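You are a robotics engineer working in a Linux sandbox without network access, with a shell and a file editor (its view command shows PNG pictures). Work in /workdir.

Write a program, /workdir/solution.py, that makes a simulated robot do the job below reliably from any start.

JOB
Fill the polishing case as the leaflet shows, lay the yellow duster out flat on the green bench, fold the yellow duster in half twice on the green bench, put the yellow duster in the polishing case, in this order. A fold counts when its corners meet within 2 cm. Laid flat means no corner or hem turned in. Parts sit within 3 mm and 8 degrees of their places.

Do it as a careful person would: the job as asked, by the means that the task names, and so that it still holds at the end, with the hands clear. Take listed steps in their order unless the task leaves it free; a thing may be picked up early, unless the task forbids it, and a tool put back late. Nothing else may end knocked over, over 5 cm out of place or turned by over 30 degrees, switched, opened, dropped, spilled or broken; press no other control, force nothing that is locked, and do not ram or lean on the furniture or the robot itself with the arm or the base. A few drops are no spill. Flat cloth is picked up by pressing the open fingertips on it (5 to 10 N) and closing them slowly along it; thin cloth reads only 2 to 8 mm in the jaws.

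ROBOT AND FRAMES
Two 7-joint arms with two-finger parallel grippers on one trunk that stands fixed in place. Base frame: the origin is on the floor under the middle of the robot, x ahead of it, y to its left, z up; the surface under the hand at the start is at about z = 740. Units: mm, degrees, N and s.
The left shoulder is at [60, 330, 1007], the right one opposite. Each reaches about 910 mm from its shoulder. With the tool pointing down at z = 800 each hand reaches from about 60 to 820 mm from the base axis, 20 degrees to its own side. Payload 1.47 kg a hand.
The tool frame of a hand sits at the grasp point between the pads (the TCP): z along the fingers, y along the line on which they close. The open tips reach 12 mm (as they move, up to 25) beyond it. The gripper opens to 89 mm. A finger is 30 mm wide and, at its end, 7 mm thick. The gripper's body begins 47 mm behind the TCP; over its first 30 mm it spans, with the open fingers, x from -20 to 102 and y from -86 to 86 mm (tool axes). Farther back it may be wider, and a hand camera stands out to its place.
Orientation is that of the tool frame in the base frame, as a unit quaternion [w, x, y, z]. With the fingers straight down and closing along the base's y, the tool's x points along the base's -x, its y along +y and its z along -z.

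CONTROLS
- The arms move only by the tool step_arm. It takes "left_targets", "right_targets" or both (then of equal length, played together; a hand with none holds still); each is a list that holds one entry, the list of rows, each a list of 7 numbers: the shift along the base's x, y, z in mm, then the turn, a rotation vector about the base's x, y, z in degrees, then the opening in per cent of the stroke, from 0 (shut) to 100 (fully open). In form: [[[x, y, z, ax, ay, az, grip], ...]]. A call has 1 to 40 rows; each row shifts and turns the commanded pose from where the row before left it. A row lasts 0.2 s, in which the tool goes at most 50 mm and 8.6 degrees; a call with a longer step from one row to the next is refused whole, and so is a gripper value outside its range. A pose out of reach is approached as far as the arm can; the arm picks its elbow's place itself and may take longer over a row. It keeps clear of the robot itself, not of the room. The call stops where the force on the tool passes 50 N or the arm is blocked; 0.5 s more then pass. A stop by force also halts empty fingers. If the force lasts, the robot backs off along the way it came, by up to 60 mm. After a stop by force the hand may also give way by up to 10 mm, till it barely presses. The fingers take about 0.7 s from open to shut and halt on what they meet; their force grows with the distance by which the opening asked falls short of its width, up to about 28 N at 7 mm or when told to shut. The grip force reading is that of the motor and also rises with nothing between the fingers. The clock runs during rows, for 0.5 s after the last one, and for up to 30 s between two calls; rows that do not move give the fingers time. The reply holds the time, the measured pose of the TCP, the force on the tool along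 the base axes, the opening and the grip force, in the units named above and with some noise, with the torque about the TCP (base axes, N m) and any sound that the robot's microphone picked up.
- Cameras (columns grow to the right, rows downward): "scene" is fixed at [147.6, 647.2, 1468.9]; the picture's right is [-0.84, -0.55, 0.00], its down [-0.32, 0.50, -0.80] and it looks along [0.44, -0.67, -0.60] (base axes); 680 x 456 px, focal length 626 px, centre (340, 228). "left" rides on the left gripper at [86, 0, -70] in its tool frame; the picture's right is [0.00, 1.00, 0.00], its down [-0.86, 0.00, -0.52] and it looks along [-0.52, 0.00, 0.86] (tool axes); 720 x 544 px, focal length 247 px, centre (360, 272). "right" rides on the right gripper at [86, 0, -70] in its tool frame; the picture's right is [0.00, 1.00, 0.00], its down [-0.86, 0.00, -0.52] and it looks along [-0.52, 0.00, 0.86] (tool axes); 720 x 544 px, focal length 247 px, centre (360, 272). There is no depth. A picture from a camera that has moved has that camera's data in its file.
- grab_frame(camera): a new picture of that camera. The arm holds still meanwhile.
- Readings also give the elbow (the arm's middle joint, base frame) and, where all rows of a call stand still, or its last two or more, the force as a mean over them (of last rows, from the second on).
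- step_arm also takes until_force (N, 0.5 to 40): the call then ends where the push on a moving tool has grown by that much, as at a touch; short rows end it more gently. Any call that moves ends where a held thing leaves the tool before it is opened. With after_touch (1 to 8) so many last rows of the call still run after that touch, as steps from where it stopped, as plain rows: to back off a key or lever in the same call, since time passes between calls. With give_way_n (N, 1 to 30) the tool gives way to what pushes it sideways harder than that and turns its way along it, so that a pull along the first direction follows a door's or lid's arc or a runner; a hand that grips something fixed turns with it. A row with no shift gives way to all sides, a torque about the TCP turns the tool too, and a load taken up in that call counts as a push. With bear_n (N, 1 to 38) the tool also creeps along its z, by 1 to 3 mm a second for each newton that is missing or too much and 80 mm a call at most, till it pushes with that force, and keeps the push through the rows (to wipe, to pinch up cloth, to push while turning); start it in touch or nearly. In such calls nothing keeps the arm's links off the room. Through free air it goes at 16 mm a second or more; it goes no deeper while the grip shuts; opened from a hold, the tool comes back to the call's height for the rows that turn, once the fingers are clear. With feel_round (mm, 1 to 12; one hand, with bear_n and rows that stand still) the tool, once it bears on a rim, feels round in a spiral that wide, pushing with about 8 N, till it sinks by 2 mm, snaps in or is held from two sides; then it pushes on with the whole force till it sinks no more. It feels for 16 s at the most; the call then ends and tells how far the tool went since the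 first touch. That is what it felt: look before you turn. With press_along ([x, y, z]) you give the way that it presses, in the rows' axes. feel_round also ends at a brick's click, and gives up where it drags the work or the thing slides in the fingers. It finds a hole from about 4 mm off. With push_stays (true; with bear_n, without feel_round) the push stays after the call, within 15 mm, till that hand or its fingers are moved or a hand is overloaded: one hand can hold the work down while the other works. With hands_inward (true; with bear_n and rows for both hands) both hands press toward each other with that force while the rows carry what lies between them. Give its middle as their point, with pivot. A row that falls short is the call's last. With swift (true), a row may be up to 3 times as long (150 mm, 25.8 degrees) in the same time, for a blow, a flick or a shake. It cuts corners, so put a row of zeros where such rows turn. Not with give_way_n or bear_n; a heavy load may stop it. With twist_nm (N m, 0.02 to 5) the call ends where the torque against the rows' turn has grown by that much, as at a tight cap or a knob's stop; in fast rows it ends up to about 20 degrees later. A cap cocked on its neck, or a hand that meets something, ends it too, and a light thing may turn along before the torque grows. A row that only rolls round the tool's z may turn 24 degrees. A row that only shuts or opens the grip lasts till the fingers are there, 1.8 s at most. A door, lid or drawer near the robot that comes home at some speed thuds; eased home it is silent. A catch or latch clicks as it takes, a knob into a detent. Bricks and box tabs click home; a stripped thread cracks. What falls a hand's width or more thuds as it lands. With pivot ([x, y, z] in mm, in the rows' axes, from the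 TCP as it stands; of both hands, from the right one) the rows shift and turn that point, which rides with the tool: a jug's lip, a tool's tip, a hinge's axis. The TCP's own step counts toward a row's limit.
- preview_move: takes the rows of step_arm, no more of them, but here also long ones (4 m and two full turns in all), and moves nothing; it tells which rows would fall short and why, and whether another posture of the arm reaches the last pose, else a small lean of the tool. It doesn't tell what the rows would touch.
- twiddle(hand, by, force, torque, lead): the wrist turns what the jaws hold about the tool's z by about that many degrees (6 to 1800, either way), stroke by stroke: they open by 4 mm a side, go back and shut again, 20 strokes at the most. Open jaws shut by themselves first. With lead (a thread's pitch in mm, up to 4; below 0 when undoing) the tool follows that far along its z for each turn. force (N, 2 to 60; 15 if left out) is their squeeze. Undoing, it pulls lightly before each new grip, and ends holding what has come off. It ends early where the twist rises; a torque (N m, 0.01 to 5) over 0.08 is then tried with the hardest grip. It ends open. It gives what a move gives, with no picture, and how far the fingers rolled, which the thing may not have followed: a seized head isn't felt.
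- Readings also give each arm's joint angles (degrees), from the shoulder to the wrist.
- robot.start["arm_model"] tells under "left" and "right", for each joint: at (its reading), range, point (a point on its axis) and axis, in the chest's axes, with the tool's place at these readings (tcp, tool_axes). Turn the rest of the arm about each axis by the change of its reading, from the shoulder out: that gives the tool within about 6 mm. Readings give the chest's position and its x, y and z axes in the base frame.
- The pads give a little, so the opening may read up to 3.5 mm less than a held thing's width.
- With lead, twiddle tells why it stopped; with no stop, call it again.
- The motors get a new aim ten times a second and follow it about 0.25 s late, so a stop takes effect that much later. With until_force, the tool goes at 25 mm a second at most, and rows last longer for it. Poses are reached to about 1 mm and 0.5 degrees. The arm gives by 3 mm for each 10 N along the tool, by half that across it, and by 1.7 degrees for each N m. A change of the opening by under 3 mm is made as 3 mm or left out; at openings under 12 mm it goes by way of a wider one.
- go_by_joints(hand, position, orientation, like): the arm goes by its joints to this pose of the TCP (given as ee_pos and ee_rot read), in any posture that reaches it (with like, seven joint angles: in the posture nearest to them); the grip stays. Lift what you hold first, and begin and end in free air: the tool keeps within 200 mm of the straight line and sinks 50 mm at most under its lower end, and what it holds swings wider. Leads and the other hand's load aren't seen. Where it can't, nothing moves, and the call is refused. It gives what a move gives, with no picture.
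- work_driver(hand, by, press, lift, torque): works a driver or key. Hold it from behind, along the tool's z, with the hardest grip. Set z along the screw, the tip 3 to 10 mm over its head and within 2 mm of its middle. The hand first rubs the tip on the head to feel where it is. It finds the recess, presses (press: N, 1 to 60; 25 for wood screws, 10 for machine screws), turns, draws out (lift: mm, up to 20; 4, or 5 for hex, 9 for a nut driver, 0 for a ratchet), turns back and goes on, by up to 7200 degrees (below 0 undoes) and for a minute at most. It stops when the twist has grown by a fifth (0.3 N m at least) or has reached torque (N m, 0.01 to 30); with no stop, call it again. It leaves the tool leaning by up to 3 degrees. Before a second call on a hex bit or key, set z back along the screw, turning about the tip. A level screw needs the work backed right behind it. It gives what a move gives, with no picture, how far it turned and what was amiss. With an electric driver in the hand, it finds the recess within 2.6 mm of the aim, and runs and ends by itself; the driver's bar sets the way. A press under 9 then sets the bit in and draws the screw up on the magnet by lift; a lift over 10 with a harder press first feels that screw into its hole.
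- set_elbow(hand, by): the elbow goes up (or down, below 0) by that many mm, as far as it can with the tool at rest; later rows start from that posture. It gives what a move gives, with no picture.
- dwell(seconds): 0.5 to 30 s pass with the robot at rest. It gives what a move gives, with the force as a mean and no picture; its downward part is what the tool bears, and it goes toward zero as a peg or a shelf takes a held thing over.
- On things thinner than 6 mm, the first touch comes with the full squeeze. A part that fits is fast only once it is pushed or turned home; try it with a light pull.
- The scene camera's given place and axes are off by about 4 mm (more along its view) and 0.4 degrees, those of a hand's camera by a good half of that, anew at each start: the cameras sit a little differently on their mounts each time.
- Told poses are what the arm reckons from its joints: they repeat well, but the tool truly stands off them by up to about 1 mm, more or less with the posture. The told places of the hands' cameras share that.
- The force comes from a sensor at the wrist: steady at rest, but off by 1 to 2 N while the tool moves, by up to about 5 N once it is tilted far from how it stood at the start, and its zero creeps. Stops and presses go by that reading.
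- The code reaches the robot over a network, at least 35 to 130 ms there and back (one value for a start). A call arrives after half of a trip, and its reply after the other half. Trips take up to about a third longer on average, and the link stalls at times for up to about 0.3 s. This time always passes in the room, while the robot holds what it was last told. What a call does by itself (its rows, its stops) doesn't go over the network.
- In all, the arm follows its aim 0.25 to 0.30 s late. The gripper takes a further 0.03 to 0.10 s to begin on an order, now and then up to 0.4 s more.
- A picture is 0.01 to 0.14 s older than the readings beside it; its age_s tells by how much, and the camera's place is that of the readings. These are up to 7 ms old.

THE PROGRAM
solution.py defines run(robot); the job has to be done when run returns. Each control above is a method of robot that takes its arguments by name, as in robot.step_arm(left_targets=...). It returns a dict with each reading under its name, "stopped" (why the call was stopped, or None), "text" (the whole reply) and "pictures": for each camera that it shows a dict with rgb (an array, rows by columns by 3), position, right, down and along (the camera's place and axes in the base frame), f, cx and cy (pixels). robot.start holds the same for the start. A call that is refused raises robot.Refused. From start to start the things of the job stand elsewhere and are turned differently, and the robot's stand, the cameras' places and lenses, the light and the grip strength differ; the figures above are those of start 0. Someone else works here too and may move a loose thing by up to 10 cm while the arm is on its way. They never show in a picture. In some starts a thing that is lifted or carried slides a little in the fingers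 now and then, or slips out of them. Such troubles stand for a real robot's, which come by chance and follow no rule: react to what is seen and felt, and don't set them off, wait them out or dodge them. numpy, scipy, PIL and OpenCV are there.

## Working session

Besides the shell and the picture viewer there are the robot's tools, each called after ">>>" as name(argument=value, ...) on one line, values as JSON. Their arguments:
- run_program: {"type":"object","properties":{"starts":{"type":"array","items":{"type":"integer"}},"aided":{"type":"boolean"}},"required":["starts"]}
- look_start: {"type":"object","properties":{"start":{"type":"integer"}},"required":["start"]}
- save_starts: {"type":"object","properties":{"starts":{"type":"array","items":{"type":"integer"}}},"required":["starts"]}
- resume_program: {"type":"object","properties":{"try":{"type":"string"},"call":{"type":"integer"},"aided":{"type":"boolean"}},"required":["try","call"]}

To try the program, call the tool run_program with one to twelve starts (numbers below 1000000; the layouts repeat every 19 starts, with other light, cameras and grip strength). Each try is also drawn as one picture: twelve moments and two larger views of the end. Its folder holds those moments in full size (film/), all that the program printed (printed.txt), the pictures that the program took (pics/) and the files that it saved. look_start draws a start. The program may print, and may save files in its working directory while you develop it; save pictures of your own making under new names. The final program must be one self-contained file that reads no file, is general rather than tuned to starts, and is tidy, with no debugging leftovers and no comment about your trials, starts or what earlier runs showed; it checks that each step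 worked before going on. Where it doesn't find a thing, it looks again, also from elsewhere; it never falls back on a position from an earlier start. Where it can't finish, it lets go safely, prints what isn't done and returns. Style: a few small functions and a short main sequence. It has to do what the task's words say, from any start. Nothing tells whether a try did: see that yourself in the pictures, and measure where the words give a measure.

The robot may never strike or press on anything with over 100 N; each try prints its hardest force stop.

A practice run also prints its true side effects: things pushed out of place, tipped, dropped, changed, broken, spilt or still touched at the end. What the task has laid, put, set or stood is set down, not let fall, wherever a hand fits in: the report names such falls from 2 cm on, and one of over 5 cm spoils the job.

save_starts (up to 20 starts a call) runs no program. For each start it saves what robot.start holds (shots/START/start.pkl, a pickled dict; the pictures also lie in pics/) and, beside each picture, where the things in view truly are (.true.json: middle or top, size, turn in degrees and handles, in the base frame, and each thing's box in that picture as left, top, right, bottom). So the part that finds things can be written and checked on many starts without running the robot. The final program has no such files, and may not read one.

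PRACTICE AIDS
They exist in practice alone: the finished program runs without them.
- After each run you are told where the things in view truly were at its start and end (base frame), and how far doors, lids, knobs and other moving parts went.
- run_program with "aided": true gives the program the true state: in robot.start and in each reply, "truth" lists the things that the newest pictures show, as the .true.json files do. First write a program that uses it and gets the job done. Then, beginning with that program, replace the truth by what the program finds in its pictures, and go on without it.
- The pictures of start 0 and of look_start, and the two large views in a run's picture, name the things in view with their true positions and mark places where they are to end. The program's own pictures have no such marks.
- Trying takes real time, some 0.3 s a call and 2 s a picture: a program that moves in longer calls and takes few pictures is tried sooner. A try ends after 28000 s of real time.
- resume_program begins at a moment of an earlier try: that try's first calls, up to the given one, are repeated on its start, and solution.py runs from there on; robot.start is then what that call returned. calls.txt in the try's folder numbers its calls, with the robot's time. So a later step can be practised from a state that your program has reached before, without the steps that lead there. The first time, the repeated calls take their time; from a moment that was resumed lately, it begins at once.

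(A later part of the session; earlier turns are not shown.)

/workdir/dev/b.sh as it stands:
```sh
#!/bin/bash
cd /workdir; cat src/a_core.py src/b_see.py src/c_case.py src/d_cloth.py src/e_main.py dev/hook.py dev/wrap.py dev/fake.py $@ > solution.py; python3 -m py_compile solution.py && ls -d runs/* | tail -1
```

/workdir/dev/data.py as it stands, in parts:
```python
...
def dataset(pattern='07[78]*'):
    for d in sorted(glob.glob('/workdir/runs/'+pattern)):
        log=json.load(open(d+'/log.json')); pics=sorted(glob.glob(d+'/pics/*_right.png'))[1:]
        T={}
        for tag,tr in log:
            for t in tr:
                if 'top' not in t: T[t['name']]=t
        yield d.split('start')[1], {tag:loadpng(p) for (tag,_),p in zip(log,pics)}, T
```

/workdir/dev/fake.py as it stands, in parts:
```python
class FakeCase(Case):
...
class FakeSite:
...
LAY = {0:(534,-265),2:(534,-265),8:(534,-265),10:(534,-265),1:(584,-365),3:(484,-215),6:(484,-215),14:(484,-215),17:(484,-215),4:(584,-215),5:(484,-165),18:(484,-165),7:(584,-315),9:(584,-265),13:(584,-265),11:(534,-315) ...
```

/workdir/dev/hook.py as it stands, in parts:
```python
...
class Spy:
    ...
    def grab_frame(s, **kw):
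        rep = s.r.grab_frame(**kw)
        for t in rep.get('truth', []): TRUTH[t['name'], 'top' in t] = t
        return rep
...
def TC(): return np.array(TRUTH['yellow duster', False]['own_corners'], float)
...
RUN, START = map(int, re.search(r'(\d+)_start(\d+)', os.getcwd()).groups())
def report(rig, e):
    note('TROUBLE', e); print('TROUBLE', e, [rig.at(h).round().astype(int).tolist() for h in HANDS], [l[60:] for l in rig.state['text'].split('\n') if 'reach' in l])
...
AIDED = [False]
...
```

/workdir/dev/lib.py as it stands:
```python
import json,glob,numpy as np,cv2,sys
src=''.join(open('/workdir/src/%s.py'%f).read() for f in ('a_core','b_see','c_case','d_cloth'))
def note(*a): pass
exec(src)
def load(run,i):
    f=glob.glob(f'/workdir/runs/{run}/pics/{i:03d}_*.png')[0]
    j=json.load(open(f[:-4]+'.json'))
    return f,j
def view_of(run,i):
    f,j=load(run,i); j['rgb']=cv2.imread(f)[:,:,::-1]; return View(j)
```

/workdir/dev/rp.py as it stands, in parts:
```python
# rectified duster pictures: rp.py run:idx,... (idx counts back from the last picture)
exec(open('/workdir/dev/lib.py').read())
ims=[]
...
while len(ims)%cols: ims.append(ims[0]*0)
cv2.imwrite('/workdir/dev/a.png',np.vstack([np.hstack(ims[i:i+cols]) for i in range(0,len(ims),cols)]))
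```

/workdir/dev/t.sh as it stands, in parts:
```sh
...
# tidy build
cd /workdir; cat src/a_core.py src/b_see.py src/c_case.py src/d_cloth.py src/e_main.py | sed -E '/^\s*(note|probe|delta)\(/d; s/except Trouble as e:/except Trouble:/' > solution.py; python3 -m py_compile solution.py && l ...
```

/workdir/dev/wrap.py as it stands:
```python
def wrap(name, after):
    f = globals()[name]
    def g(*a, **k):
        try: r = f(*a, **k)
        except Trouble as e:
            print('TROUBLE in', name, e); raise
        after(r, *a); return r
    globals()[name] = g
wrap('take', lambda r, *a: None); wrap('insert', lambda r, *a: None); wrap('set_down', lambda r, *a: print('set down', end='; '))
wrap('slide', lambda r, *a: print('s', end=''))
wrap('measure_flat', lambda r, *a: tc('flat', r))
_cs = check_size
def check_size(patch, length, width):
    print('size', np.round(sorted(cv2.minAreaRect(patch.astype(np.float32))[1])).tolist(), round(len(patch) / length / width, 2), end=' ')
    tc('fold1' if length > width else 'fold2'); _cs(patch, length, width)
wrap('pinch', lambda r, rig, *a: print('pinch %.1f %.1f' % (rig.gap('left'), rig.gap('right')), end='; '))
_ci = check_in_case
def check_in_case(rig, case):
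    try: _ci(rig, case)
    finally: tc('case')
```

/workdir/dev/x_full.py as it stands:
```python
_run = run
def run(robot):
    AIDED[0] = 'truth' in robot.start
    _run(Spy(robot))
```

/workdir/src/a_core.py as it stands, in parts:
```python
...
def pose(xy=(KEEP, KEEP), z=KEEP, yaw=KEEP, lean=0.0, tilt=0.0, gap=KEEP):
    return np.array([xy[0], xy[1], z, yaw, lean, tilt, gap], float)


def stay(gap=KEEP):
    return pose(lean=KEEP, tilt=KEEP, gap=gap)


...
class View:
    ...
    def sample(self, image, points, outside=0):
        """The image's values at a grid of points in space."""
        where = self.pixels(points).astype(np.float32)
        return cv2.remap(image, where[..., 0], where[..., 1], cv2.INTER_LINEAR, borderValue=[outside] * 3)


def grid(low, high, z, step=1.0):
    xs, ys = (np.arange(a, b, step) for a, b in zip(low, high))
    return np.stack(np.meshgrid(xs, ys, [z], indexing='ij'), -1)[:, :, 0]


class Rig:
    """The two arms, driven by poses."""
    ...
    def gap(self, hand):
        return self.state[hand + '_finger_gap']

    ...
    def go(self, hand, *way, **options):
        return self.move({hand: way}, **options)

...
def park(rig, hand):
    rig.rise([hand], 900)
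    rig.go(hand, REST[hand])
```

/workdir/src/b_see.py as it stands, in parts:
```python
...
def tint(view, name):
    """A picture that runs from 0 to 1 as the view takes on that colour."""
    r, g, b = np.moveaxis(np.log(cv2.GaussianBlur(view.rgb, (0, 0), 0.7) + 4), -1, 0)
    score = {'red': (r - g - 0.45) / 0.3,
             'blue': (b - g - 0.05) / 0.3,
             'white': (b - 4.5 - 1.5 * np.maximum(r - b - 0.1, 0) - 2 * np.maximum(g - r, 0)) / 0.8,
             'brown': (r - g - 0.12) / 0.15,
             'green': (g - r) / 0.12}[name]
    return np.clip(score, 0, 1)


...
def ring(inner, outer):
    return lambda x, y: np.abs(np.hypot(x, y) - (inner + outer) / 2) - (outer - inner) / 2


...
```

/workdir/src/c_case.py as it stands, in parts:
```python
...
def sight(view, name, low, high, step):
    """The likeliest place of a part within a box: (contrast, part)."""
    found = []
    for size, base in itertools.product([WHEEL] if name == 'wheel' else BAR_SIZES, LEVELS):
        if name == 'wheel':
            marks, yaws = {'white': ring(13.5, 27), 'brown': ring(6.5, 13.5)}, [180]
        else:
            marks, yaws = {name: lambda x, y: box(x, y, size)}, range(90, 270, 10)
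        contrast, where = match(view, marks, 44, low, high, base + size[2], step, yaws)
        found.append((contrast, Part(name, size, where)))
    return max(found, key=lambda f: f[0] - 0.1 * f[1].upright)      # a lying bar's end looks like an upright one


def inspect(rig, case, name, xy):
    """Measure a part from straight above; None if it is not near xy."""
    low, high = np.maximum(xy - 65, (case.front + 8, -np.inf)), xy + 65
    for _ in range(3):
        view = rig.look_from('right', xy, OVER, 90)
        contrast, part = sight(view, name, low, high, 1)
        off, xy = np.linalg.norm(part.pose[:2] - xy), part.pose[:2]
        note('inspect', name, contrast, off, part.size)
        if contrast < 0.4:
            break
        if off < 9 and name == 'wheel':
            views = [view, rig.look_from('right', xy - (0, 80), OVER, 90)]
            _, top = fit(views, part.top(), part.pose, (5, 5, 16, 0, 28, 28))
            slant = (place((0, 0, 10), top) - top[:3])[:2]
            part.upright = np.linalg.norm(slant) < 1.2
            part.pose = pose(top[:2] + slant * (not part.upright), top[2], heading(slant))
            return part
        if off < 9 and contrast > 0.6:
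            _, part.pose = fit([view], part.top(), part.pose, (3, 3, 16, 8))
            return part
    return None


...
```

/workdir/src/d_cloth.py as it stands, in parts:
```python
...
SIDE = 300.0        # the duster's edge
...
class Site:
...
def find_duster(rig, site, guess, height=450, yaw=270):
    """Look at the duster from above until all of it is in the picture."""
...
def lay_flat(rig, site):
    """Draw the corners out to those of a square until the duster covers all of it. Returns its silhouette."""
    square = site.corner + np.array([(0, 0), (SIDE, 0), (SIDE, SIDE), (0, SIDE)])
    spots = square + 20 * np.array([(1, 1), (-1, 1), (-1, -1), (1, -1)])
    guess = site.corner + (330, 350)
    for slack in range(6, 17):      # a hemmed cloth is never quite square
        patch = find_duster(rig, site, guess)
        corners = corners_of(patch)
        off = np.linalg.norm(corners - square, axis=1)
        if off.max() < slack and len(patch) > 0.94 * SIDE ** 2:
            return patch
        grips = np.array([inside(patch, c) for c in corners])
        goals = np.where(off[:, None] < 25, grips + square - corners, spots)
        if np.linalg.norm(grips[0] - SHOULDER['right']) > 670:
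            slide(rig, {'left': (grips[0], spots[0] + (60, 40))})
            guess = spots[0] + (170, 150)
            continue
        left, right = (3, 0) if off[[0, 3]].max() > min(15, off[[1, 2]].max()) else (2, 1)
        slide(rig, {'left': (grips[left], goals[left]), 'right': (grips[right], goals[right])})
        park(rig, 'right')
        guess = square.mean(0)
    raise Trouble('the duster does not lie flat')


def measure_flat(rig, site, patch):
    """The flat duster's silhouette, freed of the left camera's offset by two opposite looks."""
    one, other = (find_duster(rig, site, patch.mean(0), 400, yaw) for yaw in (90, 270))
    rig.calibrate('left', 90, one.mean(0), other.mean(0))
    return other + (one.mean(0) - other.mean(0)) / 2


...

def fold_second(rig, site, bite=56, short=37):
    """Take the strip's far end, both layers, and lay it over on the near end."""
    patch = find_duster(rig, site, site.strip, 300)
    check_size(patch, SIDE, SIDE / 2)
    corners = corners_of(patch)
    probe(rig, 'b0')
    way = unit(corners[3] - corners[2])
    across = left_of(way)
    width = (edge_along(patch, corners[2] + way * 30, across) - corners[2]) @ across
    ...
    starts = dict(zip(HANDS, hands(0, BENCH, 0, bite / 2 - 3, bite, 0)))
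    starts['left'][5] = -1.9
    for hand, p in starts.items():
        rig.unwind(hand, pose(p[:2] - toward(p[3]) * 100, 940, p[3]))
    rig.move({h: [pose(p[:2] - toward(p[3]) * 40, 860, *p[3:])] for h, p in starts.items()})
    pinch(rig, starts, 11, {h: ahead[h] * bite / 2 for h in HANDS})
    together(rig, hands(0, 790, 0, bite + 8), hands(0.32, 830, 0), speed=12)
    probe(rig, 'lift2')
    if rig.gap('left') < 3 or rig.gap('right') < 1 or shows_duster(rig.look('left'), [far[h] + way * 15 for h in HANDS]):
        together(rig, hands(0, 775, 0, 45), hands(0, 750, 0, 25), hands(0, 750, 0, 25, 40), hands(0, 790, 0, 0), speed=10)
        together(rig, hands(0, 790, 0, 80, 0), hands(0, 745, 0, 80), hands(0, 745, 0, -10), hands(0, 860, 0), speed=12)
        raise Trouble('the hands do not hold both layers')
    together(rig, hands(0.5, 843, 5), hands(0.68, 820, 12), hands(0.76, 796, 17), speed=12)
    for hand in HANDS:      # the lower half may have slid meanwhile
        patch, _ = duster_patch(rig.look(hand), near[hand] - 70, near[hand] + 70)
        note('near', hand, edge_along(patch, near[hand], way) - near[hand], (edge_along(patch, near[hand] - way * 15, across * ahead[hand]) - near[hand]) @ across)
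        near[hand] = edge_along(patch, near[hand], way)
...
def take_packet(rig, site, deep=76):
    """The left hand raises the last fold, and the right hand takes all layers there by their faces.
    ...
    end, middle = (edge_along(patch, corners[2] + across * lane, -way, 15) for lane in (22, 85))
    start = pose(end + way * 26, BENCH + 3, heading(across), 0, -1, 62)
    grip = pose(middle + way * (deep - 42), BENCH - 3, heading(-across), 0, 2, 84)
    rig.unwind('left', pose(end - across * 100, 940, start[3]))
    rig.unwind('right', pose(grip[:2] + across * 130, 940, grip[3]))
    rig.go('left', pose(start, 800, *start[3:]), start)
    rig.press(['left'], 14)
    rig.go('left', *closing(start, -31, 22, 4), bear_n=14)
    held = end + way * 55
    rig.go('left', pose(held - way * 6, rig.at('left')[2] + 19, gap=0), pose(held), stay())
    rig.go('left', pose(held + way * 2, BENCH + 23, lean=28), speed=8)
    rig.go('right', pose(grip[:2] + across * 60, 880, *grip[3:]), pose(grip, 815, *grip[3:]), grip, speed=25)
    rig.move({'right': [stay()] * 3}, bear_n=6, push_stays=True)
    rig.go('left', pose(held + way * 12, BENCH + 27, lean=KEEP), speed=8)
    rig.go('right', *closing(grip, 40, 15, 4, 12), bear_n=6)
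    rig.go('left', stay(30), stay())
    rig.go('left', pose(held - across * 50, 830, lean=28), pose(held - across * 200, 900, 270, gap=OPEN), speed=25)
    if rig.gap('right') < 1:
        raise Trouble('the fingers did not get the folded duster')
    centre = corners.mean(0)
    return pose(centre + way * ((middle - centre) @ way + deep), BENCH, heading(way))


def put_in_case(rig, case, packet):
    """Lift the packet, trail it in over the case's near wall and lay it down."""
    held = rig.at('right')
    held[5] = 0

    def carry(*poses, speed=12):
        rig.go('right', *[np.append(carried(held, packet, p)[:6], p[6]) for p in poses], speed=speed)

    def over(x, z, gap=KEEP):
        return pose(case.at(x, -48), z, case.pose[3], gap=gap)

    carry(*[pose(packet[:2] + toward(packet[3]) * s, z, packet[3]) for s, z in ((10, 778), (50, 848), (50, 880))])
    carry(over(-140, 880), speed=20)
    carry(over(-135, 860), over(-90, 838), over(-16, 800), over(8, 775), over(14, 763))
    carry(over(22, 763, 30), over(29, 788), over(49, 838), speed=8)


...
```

```bash
cd /workdir; python3 - <<'E'
s=open('src/d_cloth.py').read()
s=s.replace("""    for slack in range(6, 17):      # a hemmed cloth is never quite square
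""","""    for _ in range(12):
""")
s=s.replace("""        if off.max() < slack and len(patch) > 0.94 * SIDE ** 2:
""","""        sides = np.linalg.norm(corners - np.roll(corners, 1, axis=0), axis=1)
        if off.max() < 14 and sides.min() > SIDE - 10 and len(patch) > 0.955 * SIDE ** 2:
""")
s=s.replace("rig.gap('left') < 3 or","rig.gap('left') < 2.55 or").replace("short=37","short=38.5")
open('src/d_cloth.py','w').write(s)
E
dev/b.sh dev/x_full.py
```

```text
runs/153_start73
```

>>> run_program(starts=[65,73,70,74,75,61], aided=true)

```text
start 65: the program ran to its end; ended at 507 s after 331 calls; force stops 0; side effects: none; picture: runs/154_start65/film.png
truly, at the start (base frame, mm): white compound bar middle [330.0, -94.0, 771.0], turned -107.0 degrees; red compound bar middle [389.0, -179.0, 783.0], turned 99.0 degrees; blue compound bar middle [386.0, -483.0, 751.0], turned -168.0 degrees; hard buffing wheel middle [325.0, -301.0, 757.0], turned 22.0 degrees; yellow duster middle [606.0, 318.0, 753.0], its own corners [[489.0, 249.0, 741.0], [706.0, 240.0, 741.0], [712.0, 397.0, 741.0], [511.0, 408.0, 741.0]], 40% lying open; green bench top [695.0, -192.0, 740.0], turned -90.0 degrees; polishing case top [534.0, -217.0, 758.0], turned -90.0 degrees; polishing case middle [534.0, -265.0, 779.0], turned -90.0 degrees; polishing board middle [492.0, -265.0, 746.0], turned -90.0 degrees
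truly, at the end (base frame, mm): white compound bar middle [458.0, -362.0, 805.0], turned -91.0 degrees; red compound bar middle [498.0, -363.0, 805.0], turned 90.0 degrees; blue compound bar middle [538.0, -362.0, 805.0], turned -90.0 degrees; hard buffing wheel middle [596.0, -362.0, 784.0], turned 54.0 degrees; yellow duster middle [548.0, -216.0, 762.0], its own corners [[466.0, -158.0, 759.0], [476.0, -160.0, 759.0], [478.0, -152.0, 762.0], [462.0, -156.0, 764.0]], 28% lying open; green bench top [695.0, -192.0, 740.0], turned -90.0 degrees; polishing case top [534.0, -217.0, 758.0], turned -90.0 degrees; polishing case middle [534.0, -265.0, 779.0], turned -90.0 degrees; polishing board middle [492.0, -265.0, 746.0], turned -90.0 degrees
set down; set down; set down; sssflat seen-true [[3, -2], [0, 0], [-2, 0], [0, -2]] area 0.98
pinch 2.4 2.4; size [160.0, 323.0] 1.02 fold1 bottom-top near (7, -5) far (8, -4) len 301
pinch 6.6 3.1; lift2 4.9 3.1 [[-1,23,-3],[-1,27,5]]; b [[7,-2],[9,-1]]; [[9,-3,0],[-3,4,7],[1,0,9]]; size [160.0, 162.0] 1.08 fold2 spread 15 B1,T2,B2-T1 [[9,-3,0],[-4,4,3],[-1,0,4]]
case spread 17 B1,T2,B2-T1 [[10,-2,0],[-4,2,5],[12,6,3]]

start 73: the program ran to its end; ended at 460 s after 286 calls; force stops 0; side effects: none; picture: runs/154_start73/film.png
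truly, at the start (base frame, mm): white compound bar middle [254.0, -163.0, 783.0], turned -33.0 degrees; red compound bar middle [274.0, -208.0, 783.0], turned -90.0 degrees; blue compound bar middle [259.0, -423.0, 783.0], turned -118.0 degrees; hard buffing wheel middle [269.0, -290.0, 762.0], turned 18.0 degrees; yellow duster middle [614.0, 292.0, 753.0], its own corners [[521.0, 194.0, 741.0], [732.0, 246.0, 741.0], [694.0, 398.0, 741.0], [498.0, 352.0, 741.0]], 40% lying open; green bench top [595.0, -192.0, 740.0], turned -90.0 degrees; polishing case top [434.0, -217.0, 758.0], turned -90.0 degrees; polishing case middle [434.0, -265.0, 779.0], turned -90.0 degrees; polishing board middle [392.0, -265.0, 746.0], turned -90.0 degrees; polishing leaflet middle [685.0, -280.0, 873.0], turned -97.0 degrees
truly, at the end (base frame, mm): white compound bar middle [357.0, -361.0, 805.0], turned -90.0 degrees; red compound bar middle [398.0, -361.0, 805.0], turned -90.0 degrees; blue compound bar middle [438.0, -362.0, 805.0], turned -90.0 degrees; hard buffing wheel middle [495.0, -362.0, 784.0], turned 8.0 degrees; yellow duster middle [437.0, -212.0, 761.0], its own corners [[344.0, -154.0, 759.0], [356.0, -156.0, 759.0], [366.0, -153.0, 764.0], [351.0, -164.0, 760.0]], 27% lying open; green bench top [595.0, -192.0, 740.0], turned -90.0 degrees; polishing case top [434.0, -216.0, 758.0], turned -90.0 degrees; polishing case middle [434.0, -264.0, 779.0], turned -90.0 degrees; polishing board middle [392.0, -265.0, 746.0], turned -90.0 degrees; polishing leaflet middle [685.0, -280.0, 873.0], turned -97.0 degrees
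felt [-0.3, -1.6, -0.6]
set down; sssflat seen-true [[-2, -2], [2, -2], [2, -1], [-1, 0]] area 1.00
pinch 2.5 2.5; size [162.0, 327.0] 1.06 fold1 bottom-top near (9, -7) far (9, -5) len 300
pinch 6.5 4.3; lift2 5.9 3.7 [[-3,25,-7],[6,21,18]]; b [[6,2],[7,3]]; [[11,-5,0],[-3,-5,0],[20,-2,25]]; size [162.0, 163.0] 1.11 fold2 spread 14 B1,T2,B2-T1 [[10,-6,0],[-4,-3,0],[-1,-2,6]]
case spread 23 B1,T2,B2-T1 [[12,-2,0],[7,-10,1],[22,1,5]]

start 70: the program ran to its end; ended at 497 s after 314 calls; force stops 0; side effects: none; picture: runs/154_start70/film.png
truly, at the start (base frame, mm): white compound bar middle [424.0, -115.0, 783.0], turned -55.0 degrees; red compound bar middle [393.0, -183.0, 783.0], turned 14.0 degrees; blue compound bar middle [452.0, -482.0, 755.0], turned -6.0 degrees; hard buffing wheel middle [411.0, -300.0, 762.0], turned -162.0 degrees; yellow duster middle [673.0, 247.0, 753.0], its own corners [[542.0, 212.0, 741.0], [749.0, 146.0, 741.0], [796.0, 296.0, 741.0], [605.0, 359.0, 741.0]], 40% lying open; green bench top [745.0, -192.0, 740.0], turned -90.0 degrees; polishing case top [584.0, -217.0, 758.0], turned -90.0 degrees; polishing board middle [542.0, -265.0, 746.0], turned -90.0 degrees; polishing case middle [584.0, -265.0, 779.0], turned -90.0 degrees
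truly, at the end (base frame, mm): white compound bar middle [508.0, -362.0, 805.0], turned -90.0 degrees; red compound bar middle [548.0, -363.0, 805.0], turned -90.0 degrees; blue compound bar middle [588.0, -363.0, 805.0], turned -89.0 degrees; hard buffing wheel middle [645.0, -363.0, 784.0], turned -173.0 degrees; yellow duster middle [598.0, -213.0, 761.0], its own corners [[522.0, -143.0, 760.0], [519.0, -159.0, 759.0], [529.0, -148.0, 763.0], [527.0, -150.0, 762.0]], 27% lying open; green bench top [745.0, -192.0, 740.0], turned -90.0 degrees; polishing case top [584.0, -217.0, 758.0], turned -90.0 degrees; polishing board middle [542.0, -265.0, 746.0], turned -90.0 degrees; polishing case middle [584.0, -265.0, 779.0], turned -90.0 degrees
set down; set down; sssflat seen-true [[-1, 0], [3, 0], [3, 2], [-1, 2]] area 1.00
pinch 2.4 2.4; size [163.0, 326.0] 1.06 fold1 bottom-top near (7, -6) far (5, -4) len 303
pinch 5.9 11.5; lift2 4.5 11.5 [[-1,18,-3],[-1,22,2]]; b [[-9,0],[-8,2]]; [[8,-3,0],[-4,-4,4],[2,-7,5]]; size [159.0, 164.0] 1.08 fold2 spread 13 B1,T2,B2-T1 [[8,-3,0],[-4,-3,4],[1,-7,4]]
case spread 16 B1,T2,B2-T1 [[-3,-16,-1],[5,-7,2],[7,-5,3]]

start 74: the program ran to its end; ended at 610 s after 367 calls; force stops 0; side effects: none; picture: runs/154_start74/film.png
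truly, at the start (base frame, mm): white compound bar middle [335.0, -95.0, 783.0], turned 59.0 degrees; red compound bar middle [330.0, -11.0, 751.0], turned 177.0 degrees; blue compound bar middle [351.0, -226.0, 783.0], turned -88.0 degrees; hard buffing wheel middle [325.0, -162.0, 762.0], turned -70.0 degrees; yellow duster middle [648.0, 306.0, 753.0], its own corners [[543.0, 219.0, 741.0], [759.0, 245.0, 741.0], [740.0, 401.0, 741.0], [540.0, 379.0, 741.0]], 40% lying open; green bench top [645.0, -142.0, 740.0], turned -90.0 degrees; polishing case top [484.0, -167.0, 758.0], turned -90.0 degrees; polishing case middle [484.0, -215.0, 779.0], turned -90.0 degrees; polishing board middle [442.0, -215.0, 746.0], turned -90.0 degrees; polishing leaflet middle [744.0, -188.0, 873.0], turned -88.0 degrees
truly, at the end (base frame, mm): white compound bar middle [408.0, -313.0, 805.0], turned 90.0 degrees; red compound bar middle [448.0, -313.0, 805.0], turned 90.0 degrees; blue compound bar middle [488.0, -313.0, 805.0], turned -90.0 degrees; hard buffing wheel middle [546.0, -313.0, 784.0], turned -102.0 degrees; yellow duster middle [489.0, -162.0, 762.0], its own corners [[397.0, -103.0, 760.0], [404.0, -113.0, 759.0], [419.0, -105.0, 763.0], [402.0, -120.0, 761.0]], 27% lying open; green bench top [645.0, -142.0, 740.0], turned -90.0 degrees; polishing case top [484.0, -167.0, 758.0], turned -90.0 degrees; polishing case middle [484.0, -215.0, 779.0], turned -90.0 degrees; polishing board middle [442.0, -215.0, 746.0], turned -90.0 degrees; polishing leaflet middle [751.0, -192.0, 873.0], turned -90.0 degrees; red tape gun middle [644.0, 629.0, 769.0], turned 10.0 degrees
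TROUBLE in take the part has slipped
TROUBLE the part has slipped
set down; TROUBLE in take the part has slipped
TROUBLE the part has slipped
TROUBLE in take the fingers did not shut on the part
TROUBLE the fingers did not shut on the part
set down; TROUBLE in set_down the right hand did not get there: stopped in row 10 (right hand): the held thing left the tool; the commanded pose is now the measured one
TROUBLE the right hand did not get there: stopped in row 10 (right hand): the held thing left the tool; the commanded pose is now the measured one
set down; set down; sssflat seen-true [[-1, 3], [-1, 1], [0, 2], [1, 3]] area 0.99
pinch 2.5 2.5; size [162.0, 326.0] 1.04 fold1 bottom-top near (9, -6) far (10, -1) len 301
pinch 12.2 4.3; lift2 12.2 3.6 [[36,-44,-73],[4,22,15]]; b [[0,2],[2,2]]; [[11,-6,0],[3,-8,9],[15,-10,10]]; size [161.0, 163.0] 1.12 fold2 spread 17 B1,T2,B2-T1 [[10,-10,-1],[2,-8,1],[13,-9,5]]
case spread 23 B1,T2,B2-T1 [[7,-10,-1],[5,-17,1],[22,-2,3]]

start 75: the program ran to its end; ended at 343 s after 229 calls; force stops 0; side effects: none; picture: runs/154_start75/film.png
truly, at the start (base frame, mm): white compound bar middle [301.0, -63.0, 783.0], turned -104.0 degrees; red compound bar middle [336.0, -127.0, 783.0], turned 125.0 degrees; blue compound bar middle [324.0, -176.0, 783.0], turned -90.0 degrees; hard buffing wheel middle [276.0, -269.0, 758.0], turned -116.0 degrees; yellow duster middle [627.0, 425.0, 753.0], its own corners [[498.0, 382.0, 741.0], [710.0, 329.0, 741.0], [747.0, 481.0, 741.0], [553.0, 533.0, 741.0]], 40% lying open; green bench top [645.0, -92.0, 740.0], turned -90.0 degrees; polishing case top [484.0, -117.0, 758.0], turned -90.0 degrees; polishing case middle [484.0, -165.0, 779.0], turned -90.0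 degrees; polishing board middle [442.0, -165.0, 746.0], turned -90.0 degrees; polishing leaflet middle [790.0, -144.0, 873.0], turned -76.0 degrees
truly, at the end (base frame, mm): white compound bar middle [410.0, -262.0, 805.0], turned -89.0 degrees; red compound bar middle [450.0, -261.0, 805.0], turned 91.0 degrees; blue compound bar middle [491.0, -262.0, 805.0], turned -90.0 degrees; hard buffing wheel middle [548.0, -261.0, 784.0], turned -93.0 degrees; yellow duster middle [627.0, 425.0, 753.0], its own corners [[498.0, 382.0, 741.0], [710.0, 329.0, 741.0], [747.0, 481.0, 741.0], [553.0, 533.0, 741.0]], 40% lying open; green bench top [645.0, -92.0, 740.0], turned -90.0 degrees; polishing case top [485.0, -116.0, 758.0], turned -89.0 degrees
set down; felt [1.3, 0.4, -1.7]
set down; Not done: fill the case, lay the duster flat, fold it twice, put it in the case (not to be seen: wheel)

start 61: the program ran to its end; ended at 468 s after 272 calls; force stops 0; side effects: none; picture: runs/154_start61/film.png
truly, at the start (base frame, mm): white compound bar middle [398.0, -209.0, 783.0], turned -22.0 degrees; red compound bar middle [407.0, -101.0, 783.0], turned 65.0 degrees; blue compound bar middle [426.0, -266.0, 783.0], turned -4.0 degrees; hard buffing wheel middle [404.0, -334.0, 762.0], turned -163.0 degrees; yellow duster middle [707.0, 368.0, 753.0], its own corners [[590.0, 298.0, 741.0], [807.0, 291.0, 741.0], [812.0, 448.0, 741.0], [611.0, 457.0, 741.0]], 39% lying open; green bench top [745.0, -142.0, 740.0], turned -90.0 degrees; polishing case top [584.0, -168.0, 758.0], turned -90.0 degrees; polishing board middle [542.0, -215.0, 746.0], turned -90.0 degrees; polishing case middle [584.0, -215.0, 779.0], turned -90.0 degrees
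truly, at the end (base frame, mm): white compound bar middle [507.0, -311.0, 805.0], turned -91.0 degrees; red compound bar middle [548.0, -311.0, 805.0], turned 90.0 degrees; blue compound bar middle [587.0, -311.0, 805.0], turned -90.0 degrees; hard buffing wheel middle [645.0, -311.0, 784.0], turned -162.0 degrees; yellow duster middle [587.0, -159.0, 761.0], its own corners [[498.0, -97.0, 759.0], [505.0, -101.0, 759.0], [520.0, -99.0, 771.0], [500.0, -116.0, 761.0]], 27% lying open; green bench top [745.0, -142.0, 740.0], turned -90.0 degrees; polishing case top [584.0, -166.0, 758.0], turned -90.0 degrees; polishing case middle [584.0, -214.0, 779.0], turned -90.0 degrees; polishing board middle [542.0, -215.0, 746.0], turned -90.0 degrees
sssflat seen-true [[3, 0], [0, 0], [-1, -1], [1, -2]] area 0.98
pinch 2.6 1.9; size [159.0, 322.0] 1.01 fold1 bottom-top near (8, -6) far (8, -3) len 303
pinch 7.0 4.5; lift2 6.7 3.5 [[-3,25,-5],[7,26,13]]; b [[9,1],[9,1]]; [[9,-5,0],[3,-3,20],[13,-4,26]]; size [158.0, 159.0] 1.05 fold2 spread 15 B1,T2,B2-T1 [[9,-5,0],[-4,-1,5],[-1,-2,11]]
case spread 28 B1,T2,B2-T1 [[7,-4,0],[2,-19,2],[22,-2,12]]
```

```bash
cd /workdir; tail -22 runs/154_start75/notes.txt | cut -c1-130; ls runs/154_start75/pics/*right.png | tail -14 | sed 's/.*\///; s/_right.png//' | tr '\n' ' '; grep -h "inspect wheel" runs/15[34]*/notes.txt runs/146*/notes.txt | awk '{printf "%s ", $3}'
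```

```text
wheel 54 54 20 [392.6, -452.8, 759.8, -126.3, 0.0, 0.0] [0.6, 0.2, -0.2]
grip True [392.6, -452.8, 746.8, 158.7, -0.0, 0.0, 66.0]
shut 54.00
measure 0.93 [485.2, -162.3, 783.0, 180.5, 0.0, 0.0] [-0.9, 0.3, -1.0, 0.0, 0.0, 0.0]
held [-0.5, -0.5, 0.2] 0 54.00
down [0.6, -0.4, -0.3]
inspect wheel 0.42 1.00 54 54 20
wheel 54 54 20 [548.7, -259.6, 792.7, 107.2, 0.0, 0.0] [0.7, 1.4, -1.3]
inspect blue 0.96 0.00 22 30 62
blue 22 30 62 [491.3, -260.8, 834.9, 179.8, 0.0, 0.0] [0.3, 1.2, -1.1]
inspect red 0.95 1.00 22 30 62
red 22 30 62 [451.1, -260.6, 834.7, 180.3, 0.0, 0.0] [1.1, 0.4, -1.3]
inspect white 0.78 0.00 22 30 62
white 22 30 62 [410.7, -261.3, 835.2, 180.5, 0.0, 0.0] [0.7, 0.7, -0.8]
inspect wheel 0.40 0.00 54 54 20
survey wheel 0.07 [425.9, -214.3, 794.0, 180.0, 0.0, 0.0]
survey wheel 0.02 [315.9, -24.3, 794.0, 180.0, 0.0, 0.0]
survey wheel 0.69 [547.9, -260.3, 794.0, 180.0, 0.0, 0.0]
inspect wheel 0.40 1.41 54 54 20
survey wheel 0.14 [285.9, 5.7, 810.0, 180.0, 0.0, 0.0]
survey wheel 0.02 [339.9, -354.3, 810.0, 180.0, 0.0, 0.0]
survey wheel 0.00 [315.9, 7.7, 794.0, 180.0, 0.0, 0.0]
200 209 213 217 222 226 230 235 239 243 247 252 256 260 0.88 0.87 0.69 0.75 0.70 0.69 0.84 0.38 0.84 0.84 0.75 0.68 0.79 0.83 0.61 0.56 0.70 0.85 0.85 0.66 0.72 0.82 0.86 0.87 0.76 0.63 0.66 0.62 0.66 0.39 0.43 0.53 0.83 0.84 0.67 0.70 0.84 0.84 0.71 0.71 0.81 0.81 0.69 0.71 0.56 0.62 0.76 0.42 0.40 0.40 0.54 0.56 0.87 0.73 0.60 0.78 0.85 0.55 0.58 0.67 0.59 0.71 0.39 0.64 0.45 0.60 0.76 0.70 0.59 0.53 0.85 0.85 0.77 0.72 0.86 0.87 0.48 0.43 0.75 0.67 
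```

```bash
cd /workdir; cat > /tmp/y.py <<'E'
exec(open('/workdir/dev/lib.py').read())
ims=[]
for run,i in ('154_start75',230),('154_start75',247):
    v=view_of(run,i); g=grid(v.origin[:2]-50,v.origin[:2]+50,794,0.33)[:300,:300]
    ims.append(np.hstack([v.sample(v.rgb,g)[...,::-1]]+[np.repeat(v.sample(tint(v,c),g)[...,None]*255,3,2) for c in ('white','brown')]))
    print(v.origin)
cv2.imwrite('/workdir/dev/a.png',np.vstack(ims).astype(np.uint8))
E
python3 /tmp/y.py
```

```text
[ 548.9 -258.3  974.5]
[ 548.8 -259.5  975.2]
```

View /workdir/dev/a.png

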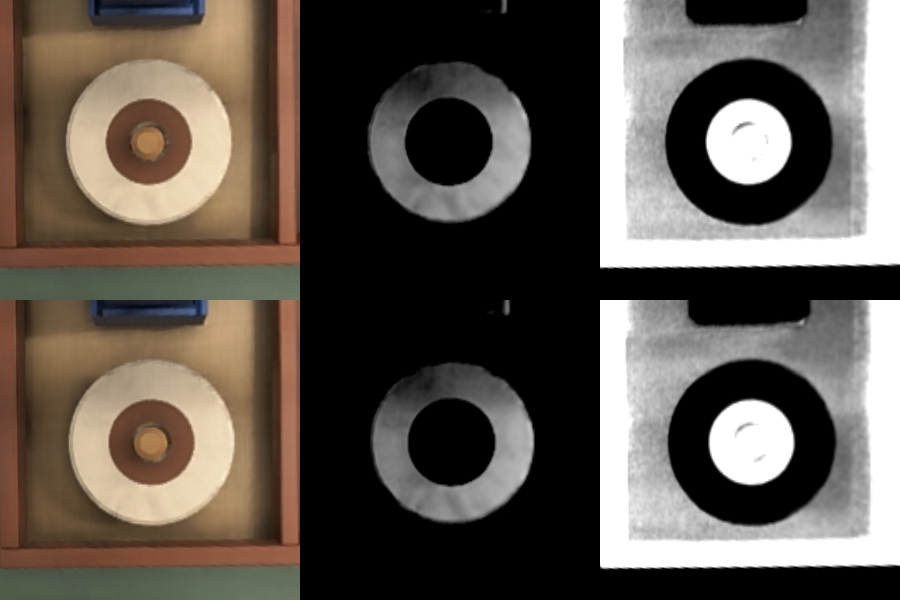

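```bash
cd /workdir; python3 - <<'E'
import glob,re,collections
good=collections.defaultdict(dict); bad=collections.defaultdict(list); sv=collections.defaultdict(list)
for f in sorted(glob.glob('runs/*/notes.txt')):
    run=f.split('/')[1]
    if int(run[:3])<106: continue
    L=open(f).read().split('\n')
    for i,l in enumerate(L):
        w=l.split()
        if w[:1]==['inspect']:
            c,off=float(w[2]),float(w[3]); nx=L[i+1].split()
            if nx[:1]==[w[1]]: good[w[1]].setdefault(run,[]).append(c)
            elif c<0.65: bad[w[1]].append((c,round(off)))
        if w[:1]==['survey']: sv[w[1]].append(float(w[2]))
for k in good: print(k, sorted(round(min(v),2) for v in good[k].values())); print('  other',sorted(bad[k])); print('  survey',sorted(x for x in sv[k] if .12<x<.5))
E
```

```text
blue [0.72, 0.83, 0.9, 0.91, 0.91, 0.91, 0.91, 0.92, 0.92, 0.92, 0.92, 0.93, 0.93, 0.93, 0.93, 0.94, 0.94, 0.95, 0.95, 0.95, 0.95, 0.95, 0.96]
  other []
  survey []
red [0.82, 0.88, 0.89, 0.9, 0.9, 0.9, 0.91, 0.91, 0.91, 0.92, 0.92, 0.92, 0.92, 0.93, 0.93, 0.93, 0.94, 0.94, 0.94, 0.95, 0.96, 0.96]
  other [(0.35, 20), (0.36, 22), (0.37, 19), (0.38, 16), (0.38, 17), (0.38, 19), (0.38, 19), (0.38, 21), (0.39, 19), (0.39, 21), (0.39, 25), (0.39, 26), (0.48, 3), (0.49, 0), (0.64, 51)]
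  survey [0.4, 0.41, 0.41, 0.42, 0.42, 0.42, 0.42, 0.43, 0.43, 0.43, 0.45]
white [0.64, 0.71, 0.82, 0.85, 0.85, 0.87, 0.88, 0.89, 0.89, 0.89, 0.89, 0.9, 0.91, 0.92, 0.92, 0.93, 0.93, 0.94, 0.94, 0.95, 0.95, 0.96]
  other [(0.25, 1), (0.29, 15), (0.31, 14), (0.32, 20), (0.35, 59), (0.37, 16), (0.37, 28), (0.37, 45), (0.38, 2), (0.38, 14), (0.38, 15), (0.39, 21), (0.39, 26), (0.39, 32), (0.39, 39), (0.4, 36), (0.41, 0), (0.41, 2), (0.42, 0), (0.43, 60), (0.43, 64), (0.44, 61), (0.45, 59), (0.45, 61), (0.5, 60), (0.5, 60), (0.53, 65), (0.57, 46), (0.57, 68), (0.61, 64), (0.62, 62), (0.62, 78)]
  survey [0.29, 0.33, 0.34, 0.37, 0.37, 0.37, 0.38, 0.39, 0.39, 0.39, 0.39, 0.39, 0.39, 0.4, 0.4, 0.41, 0.41, 0.42, 0.43, 0.44, 0.46]
wheel [0.42, 0.43, 0.43, 0.45, 0.52, 0.53, 0.55, 0.56, 0.56, 0.61, 0.63, 0.66, 0.67, 0.68, 0.69, 0.69, 0.69, 0.71, 0.72, 0.72, 0.73]
  other [(0.38, 63), (0.39, 1), (0.39, 72), (0.4, 0), (0.4, 1), (0.48, 67), (0.54, 4), (0.56, 3)]
  survey [0.13, 0.14, 0.25, 0.34, 0.39, 0.45, 0.48, 0.48]
```

```bash
cd /workdir; python3 - <<'E'
s=open('src/b_see.py').read()
s=s.replace("""    score = {'red': (r - g - 0.45) / 0.3,""","""    pale = b - 4.5 - 1.5 * np.maximum(r - b - 0.1, 0) - 2 * np.maximum(g - r, 0)
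    score = {'red': (r - g - 0.45) / 0.3,""")
s=s.replace("""             'white': (b - 4.5 - 1.5 * np.maximum(r - b - 0.1, 0) - 2 * np.maximum(g - r, 0)) / 0.8,
""","""             'white': pale / 0.75,
             'cream': (pale + 0.1) / 0.55,
""")
open('src/b_see.py','w').write(s)
s=open('src/c_case.py').read()
s=s.replace("{'white': ring(13.5, 27),","{'cream': ring(13.5, 27),").replace("contrast > 0.6:","contrast > 0.56:")
open('src/c_case.py','w').write(s)
E
cat > /tmp/y.py <<'E'
exec(open('/workdir/dev/lib.py').read())
# wheel contrast in every close right-hand picture of some runs
for run in ('154_start75','154_start65','146_start57','146_start59','153_start63','154_start73'):
    out=[]
    for f in sorted(glob.glob(f'/workdir/runs/{run}/pics/*right.png'))[4:]:
        v=view_of(run,int(f.split('/')[-1][:3]))
        if abs(v.origin[2]-974)>6: continue
        c,p=sight(v,'wheel',v.origin[:2]-65,v.origin[:2]+65,1)
        if c>0.15: out.append('%.2f/%d'%(c,np.linalg.norm(p.pose[:2]-v.origin[:2])))
    print(run,*out)
E
python3 /tmp/y.py
```

```text
154_start75 0.22/43 0.23/50 0.18/67 0.81/18 0.78/5 0.31/64 0.23/52 0.79/6 0.30/64 0.85/3 0.29/64 0.72/3 0.73/53 0.72/3 0.73/3
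154_start65 0.21/19 0.74/11 0.75/4 0.40/64 0.16/33 0.20/44 0.16/35 0.76/2 0.39/64 0.85/2 0.40/64 0.71/2 0.73/2 0.22/64 0.73/56 0.17/41 0.73/3 0.17/42
146_start57 0.26/73 0.63/71 0.23/91 0.76/4 0.24/64 0.31/72 0.20/89 0.20/90 0.29/85 0.74/1 0.24/64 0.89/2 0.33/64 0.16/43 0.80/1 0.78/60 0.81/2
146_start59 0.15/72 0.33/80 0.80/6 0.27/64 0.31/80 0.78/1 0.26/64 0.87/5 0.37/64 0.25/71 0.89/2 0.41/64 0.76/2 0.73/59 0.77/2 0.16/40
153_start63 0.67/20 0.67/20 0.66/21 0.69/1 0.32/64 0.16/13 0.67/5 0.33/64 0.87/2 0.32/64 0.62/76 0.86/16 0.85/2 0.39/64 0.78/1 0.76/60 0.15/13 0.78/1
154_start73 0.16/39 0.85/14 0.16/71 0.75/16 0.80/2 0.21/64 0.17/41 0.16/63 0.15/48 0.16/54 0.17/44 0.15/32 0.16/87 0.81/1 0.20/64 0.76/1 0.74/55 0.74/2
```

```bash
cd /workdir; for r in 154_start61 154_start73 154_start74 146_start57; do t=$(grep -n "look_from" runs/$r/joints.txt | tail -4 | head -1); t=$(grep fold_second runs/$r/joints.txt | tail -1 | cut -d' ' -f1); echo $r $t $(awk -v t=$t '$2>t-1 && $2<t+9 {printf "%s:%s:%s ", $1,$2,substr($4,1,4)}' runs/$r/calls.txt); done; sed -n '/^def take_packet/,/^def check_in_case/p' src/d_cloth.py > dev/tr_Y.py; grep -n "def .*take\|def .*duo" dev/src_w6/d_cloth.py dev/*.py
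```

```text
154_start61 408 241:407.2:step 242:408.5:step 243:409.4:step 244:411.2:step 245:413.5:step 246:413.6:grab 247:415.9:step
154_start73 406 256:405.6:step 257:406.4:step 258:408.0:step 259:409.3:step 260:409.3:grab 261:411.3:step 262:412.5:step 263:412.6:grab 264:414.7:go_b
154_start74 552 337:551.5:step 338:552.4:step 339:554.1:step 340:555.4:step 341:555.5:grab 342:558.2:step 343:559.4:step 344:559.5:grab
146_start57 442 289:441.3:step 290:442.5:step 291:443.3:step 292:445.1:step 293:446.3:step 294:446.4:grab 295:449.0:step 296:450.2:step 297:450.2:grab
dev/src_w6/d_cloth.py:205:def take_packet(rig, patch):
dev/tr_Y.py:1:def take_packet(rig, site, deep=76):
dev/w.py:10:def takeV(rig, case, patch, laneL=27, lane=90, leanL=28, deep=76, G=84, FL=8, FR=10, GL=60, up=(4, 12), fol=(12, 16), tl=2, stopL=22, liftL=6, both=True, low=763):
dev/x.py:18:def takeV(rig, case, patch, laneL=27, lane=90, leanL=28, deep=76, G=84, FL=8, FR=10, GL=60, up=(4, 12), fol=(12, 16), tl=2, stopL=22, liftL=6, both=True, low=763):
```

```bash
cd /workdir; cat > dev/x_t.py <<'E'
def pr(rig, tag, cam='left'):
    rig.robot.grab_frame(camera=cam); c = TC()
    print(tag, '%.0f/%.0f' % (rig.gap('left'), rig.gap('right')), str((c[[1, 3, 2]] - c[0]).round().astype(int).tolist()).replace(' ', '').replace('],[', '|')[2:-2], end='; ')
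def run(robot):
    rig = Rig(Spy(robot)); AIDED[0] = 'truth' in robot.start
    case = FakeCase(*LAY[START % 19]); site = FakeSite(case)
    try:
        park(rig, 'right')
        measure_flat(rig, site, find_duster(rig, site, site.strip - (70, 0), 300))
        transfer(rig, site, case)
        check_in_case(rig, case)
    except Trouble as e: report(rig, e)
E
sed -i "s/^wrap('measure_flat', lambda r, \*a: tc('flat', r))/wrap('measure_flat', lambda r, *a: len(r) > 6e4 and tc('flat', r))/" dev/wrap.py
python3 - <<'E'
s=open('/workdir/dev/tr_Y.py').read().replace("def check_in_case(rig, case):\n","")
s=s.replace("    held = end + way * 55\n","    held = end + way * 55; pr(rig,'pinch')\n")
s=s.replace("    rig.go('right', pose(grip[:2] + across * 60, 880","    pr(rig,'lift')\n    rig.go('right', pose(grip[:2] + across * 60, 880")
s=s.replace("    rig.go('left', stay(30), stay())\n","    pr(rig,'clamp')\n    rig.go('left', stay(30), stay())\n")
s=s.replace("    if rig.gap('right') < 1:","    pr(rig,'free','right')\n    if rig.gap('right') < 1:")
s=s.replace("    carry(over(-140, 880), speed=20)\n","    pr(rig,'hang')\n    carry(over(-140, 880), speed=20)\n")
s=s.replace("    carry(over(22, 763, 30)","    pr(rig,'laid','right')\n    carry(over(22, 763, 30)")
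s+="\ndef transfer(rig, site, case): put_in_case(rig, case, take_packet(rig, site))\n"
open('/workdir/dev/tr_Yp.py','w').write(s)
E
dev/b.sh dev/tr_Yp.py dev/x_t.py
```

```text
runs/154_start75
```

>>> resume_program(try="154_start61", call=242, aided=true)

```text
start 61: the program ran to its end; ended at 483 s after 41 calls; force stops 0; side effects: none; picture: runs/155_start61/film.png
truly, at the start (base frame, mm): white compound bar middle [398.0, -209.0, 783.0], turned -22.0 degrees; red compound bar middle [407.0, -101.0, 783.0], turned 65.0 degrees; blue compound bar middle [426.0, -266.0, 783.0], turned -4.0 degrees; hard buffing wheel middle [404.0, -334.0, 762.0], turned -163.0 degrees; yellow duster middle [707.0, 368.0, 753.0], its own corners [[590.0, 298.0, 741.0], [807.0, 291.0, 741.0], [812.0, 448.0, 741.0], [611.0, 457.0, 741.0]], 39% lying open; green bench top [745.0, -142.0, 740.0], turned -90.0 degrees; polishing case top [584.0, -168.0, 758.0], turned -90.0 degrees; polishing board middle [542.0, -215.0, 746.0], turned -90.0 degrees; polishing case middle [584.0, -215.0, 779.0], turned -90.0 degrees
truly, at the end (base frame, mm): white compound bar middle [507.0, -311.0, 805.0], turned -91.0 degrees; red compound bar middle [548.0, -311.0, 805.0], turned 90.0 degrees; blue compound bar middle [587.0, -311.0, 805.0], turned -90.0 degrees; hard buffing wheel middle [645.0, -311.0, 784.0], turned -162.0 degrees; yellow duster middle [599.0, -168.0, 762.0], its own corners [[521.0, -99.0, 759.0], [520.0, -116.0, 759.0], [525.0, -110.0, 764.0], [514.0, -116.0, 760.0]], 28% lying open; green bench top [745.0, -142.0, 740.0], turned -90.0 degrees; polishing case top [584.0, -166.0, 758.0], turned -90.0 degrees; polishing case middle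 [584.0, -214.0, 779.0], turned -90.0 degrees; polishing board middle [542.0, -215.0, 746.0], turned -90.0 degrees; polishing leaflet middle [857.0, -187.0, 873.0], turned -88.0 degrees
size [158.0, 159.0] 1.05 fold2 spread 15 B1,T2,B2-T1 [[9,-5,0],[-4,-1,5],[-1,-2,11]]
pinch 28/89 8,-5,0|-4,-1,6|-1,-2,13; lift 3/89 10,-2,0|3,2,1|18,13,4; clamp 3/6 12,0,0|-1,1,1|10,6,14; free 89/3 12,0,0|-5,-3,0|5,-1,14; hang 89/3 5,-12,0|-12,-18,-10|-21,-7,1; laid 89/3 -2,-17,0|-17,-21,1|-12,-12,8; case spread 18 B1,T2,B2-T1 [[-1,-17,0],[-7,-17,1],[4,-11,5]]
```

>>> resume_program(try="154_start73", call=257, aided=true)

```text
start 73: the program ran to its end; ended at 476 s after 41 calls; force stops 0; side effects: none; picture: runs/156_start73/film.png
truly, at the start (base frame, mm): white compound bar middle [254.0, -163.0, 783.0], turned -33.0 degrees; red compound bar middle [274.0, -208.0, 783.0], turned -90.0 degrees; blue compound bar middle [259.0, -423.0, 783.0], turned -118.0 degrees; hard buffing wheel middle [269.0, -290.0, 762.0], turned 18.0 degrees; yellow duster middle [614.0, 292.0, 753.0], its own corners [[521.0, 194.0, 741.0], [732.0, 246.0, 741.0], [694.0, 398.0, 741.0], [498.0, 352.0, 741.0]], 40% lying open; green bench top [595.0, -192.0, 740.0], turned -90.0 degrees; polishing case top [434.0, -217.0, 758.0], turned -90.0 degrees; polishing case middle [434.0, -265.0, 779.0], turned -90.0 degrees; polishing board middle [392.0, -265.0, 746.0], turned -90.0 degrees; polishing leaflet middle [685.0, -280.0, 873.0], turned -97.0 degrees
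truly, at the end (base frame, mm): white compound bar middle [357.0, -361.0, 805.0], turned -90.0 degrees; red compound bar middle [398.0, -361.0, 805.0], turned -90.0 degrees; blue compound bar middle [438.0, -362.0, 805.0], turned -90.0 degrees; hard buffing wheel middle [495.0, -362.0, 784.0], turned 8.0 degrees; yellow duster middle [426.0, -208.0, 766.0], its own corners [[357.0, -152.0, 759.0], [373.0, -150.0, 758.0], [338.0, -142.0, 776.0], [356.0, -149.0, 759.0]], 27% lying open; green bench top [595.0, -192.0, 740.0], turned -90.0 degrees; polishing case top [434.0, -216.0, 758.0], turned -90.0 degrees; polishing case middle [434.0, -264.0, 779.0], turned -90.0 degrees; polishing board middle [392.0, -265.0, 746.0], turned -90.0 degrees; polishing leaflet middle [685.0, -280.0, 873.0], turned -97.0 degrees; red tape gun middle [594.0, 579.0, 769.0], turned 10.0 degrees
size [162.0, 163.0] 1.11 fold2 spread 14 B1,T2,B2-T1 [[10,-6,0],[-4,-3,0],[-1,-2,6]]
pinch 28/89 11,-7,0|-4,-3,0|0,-2,7; lift 11/89 11,-6,0|6,3,0|11,6,6; clamp 11/4 12,-4,0|4,4,0|11,11,5; free 89/4 12,-4,0|4,4,0|10,10,5; hang 89/4 5,2,10|-1,3,7|-19,19,-2; laid 89/4 16,2,-1|-1,2,0|-19,10,17; case spread 40 B1,T2,B2-T1 [[16,2,-1],[-1,3,0],[-19,10,17]]
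```

```bash
cd /workdir; cat > /tmp/y.py <<'E'
exec(open('/workdir/dev/lib.py').read())
ims=[]
for run in ('146_start58','154_start74'):
    f=sorted(glob.glob(f'/workdir/runs/{run}/pics/*left.png'))[1]; v=view_of(run,int(f.split('/')[-1][:3]))
    g=grid((100,0),(1000,900),740,1.8)[:500,:500]
    im=np.ascontiguousarray(v.sample(v.rgb,g)[::-1,::-1,::-1]).astype(np.uint8)
    for y in range(0,900,100): cv2.putText(im,str(y),(int(500-y/1.8)-10,495),0,0.35,(0,0,255),1)
    for x in range(100,1000,100): cv2.putText(im,str(x),(2,int(500-(x-100)/1.8)),0,0.35,(0,0,255),1)
    ims.append(im)
cv2.imwrite('/workdir/dev/a.png',np.hstack(ims))
E
python3 /tmp/y.py
```

```text
(no output)
```

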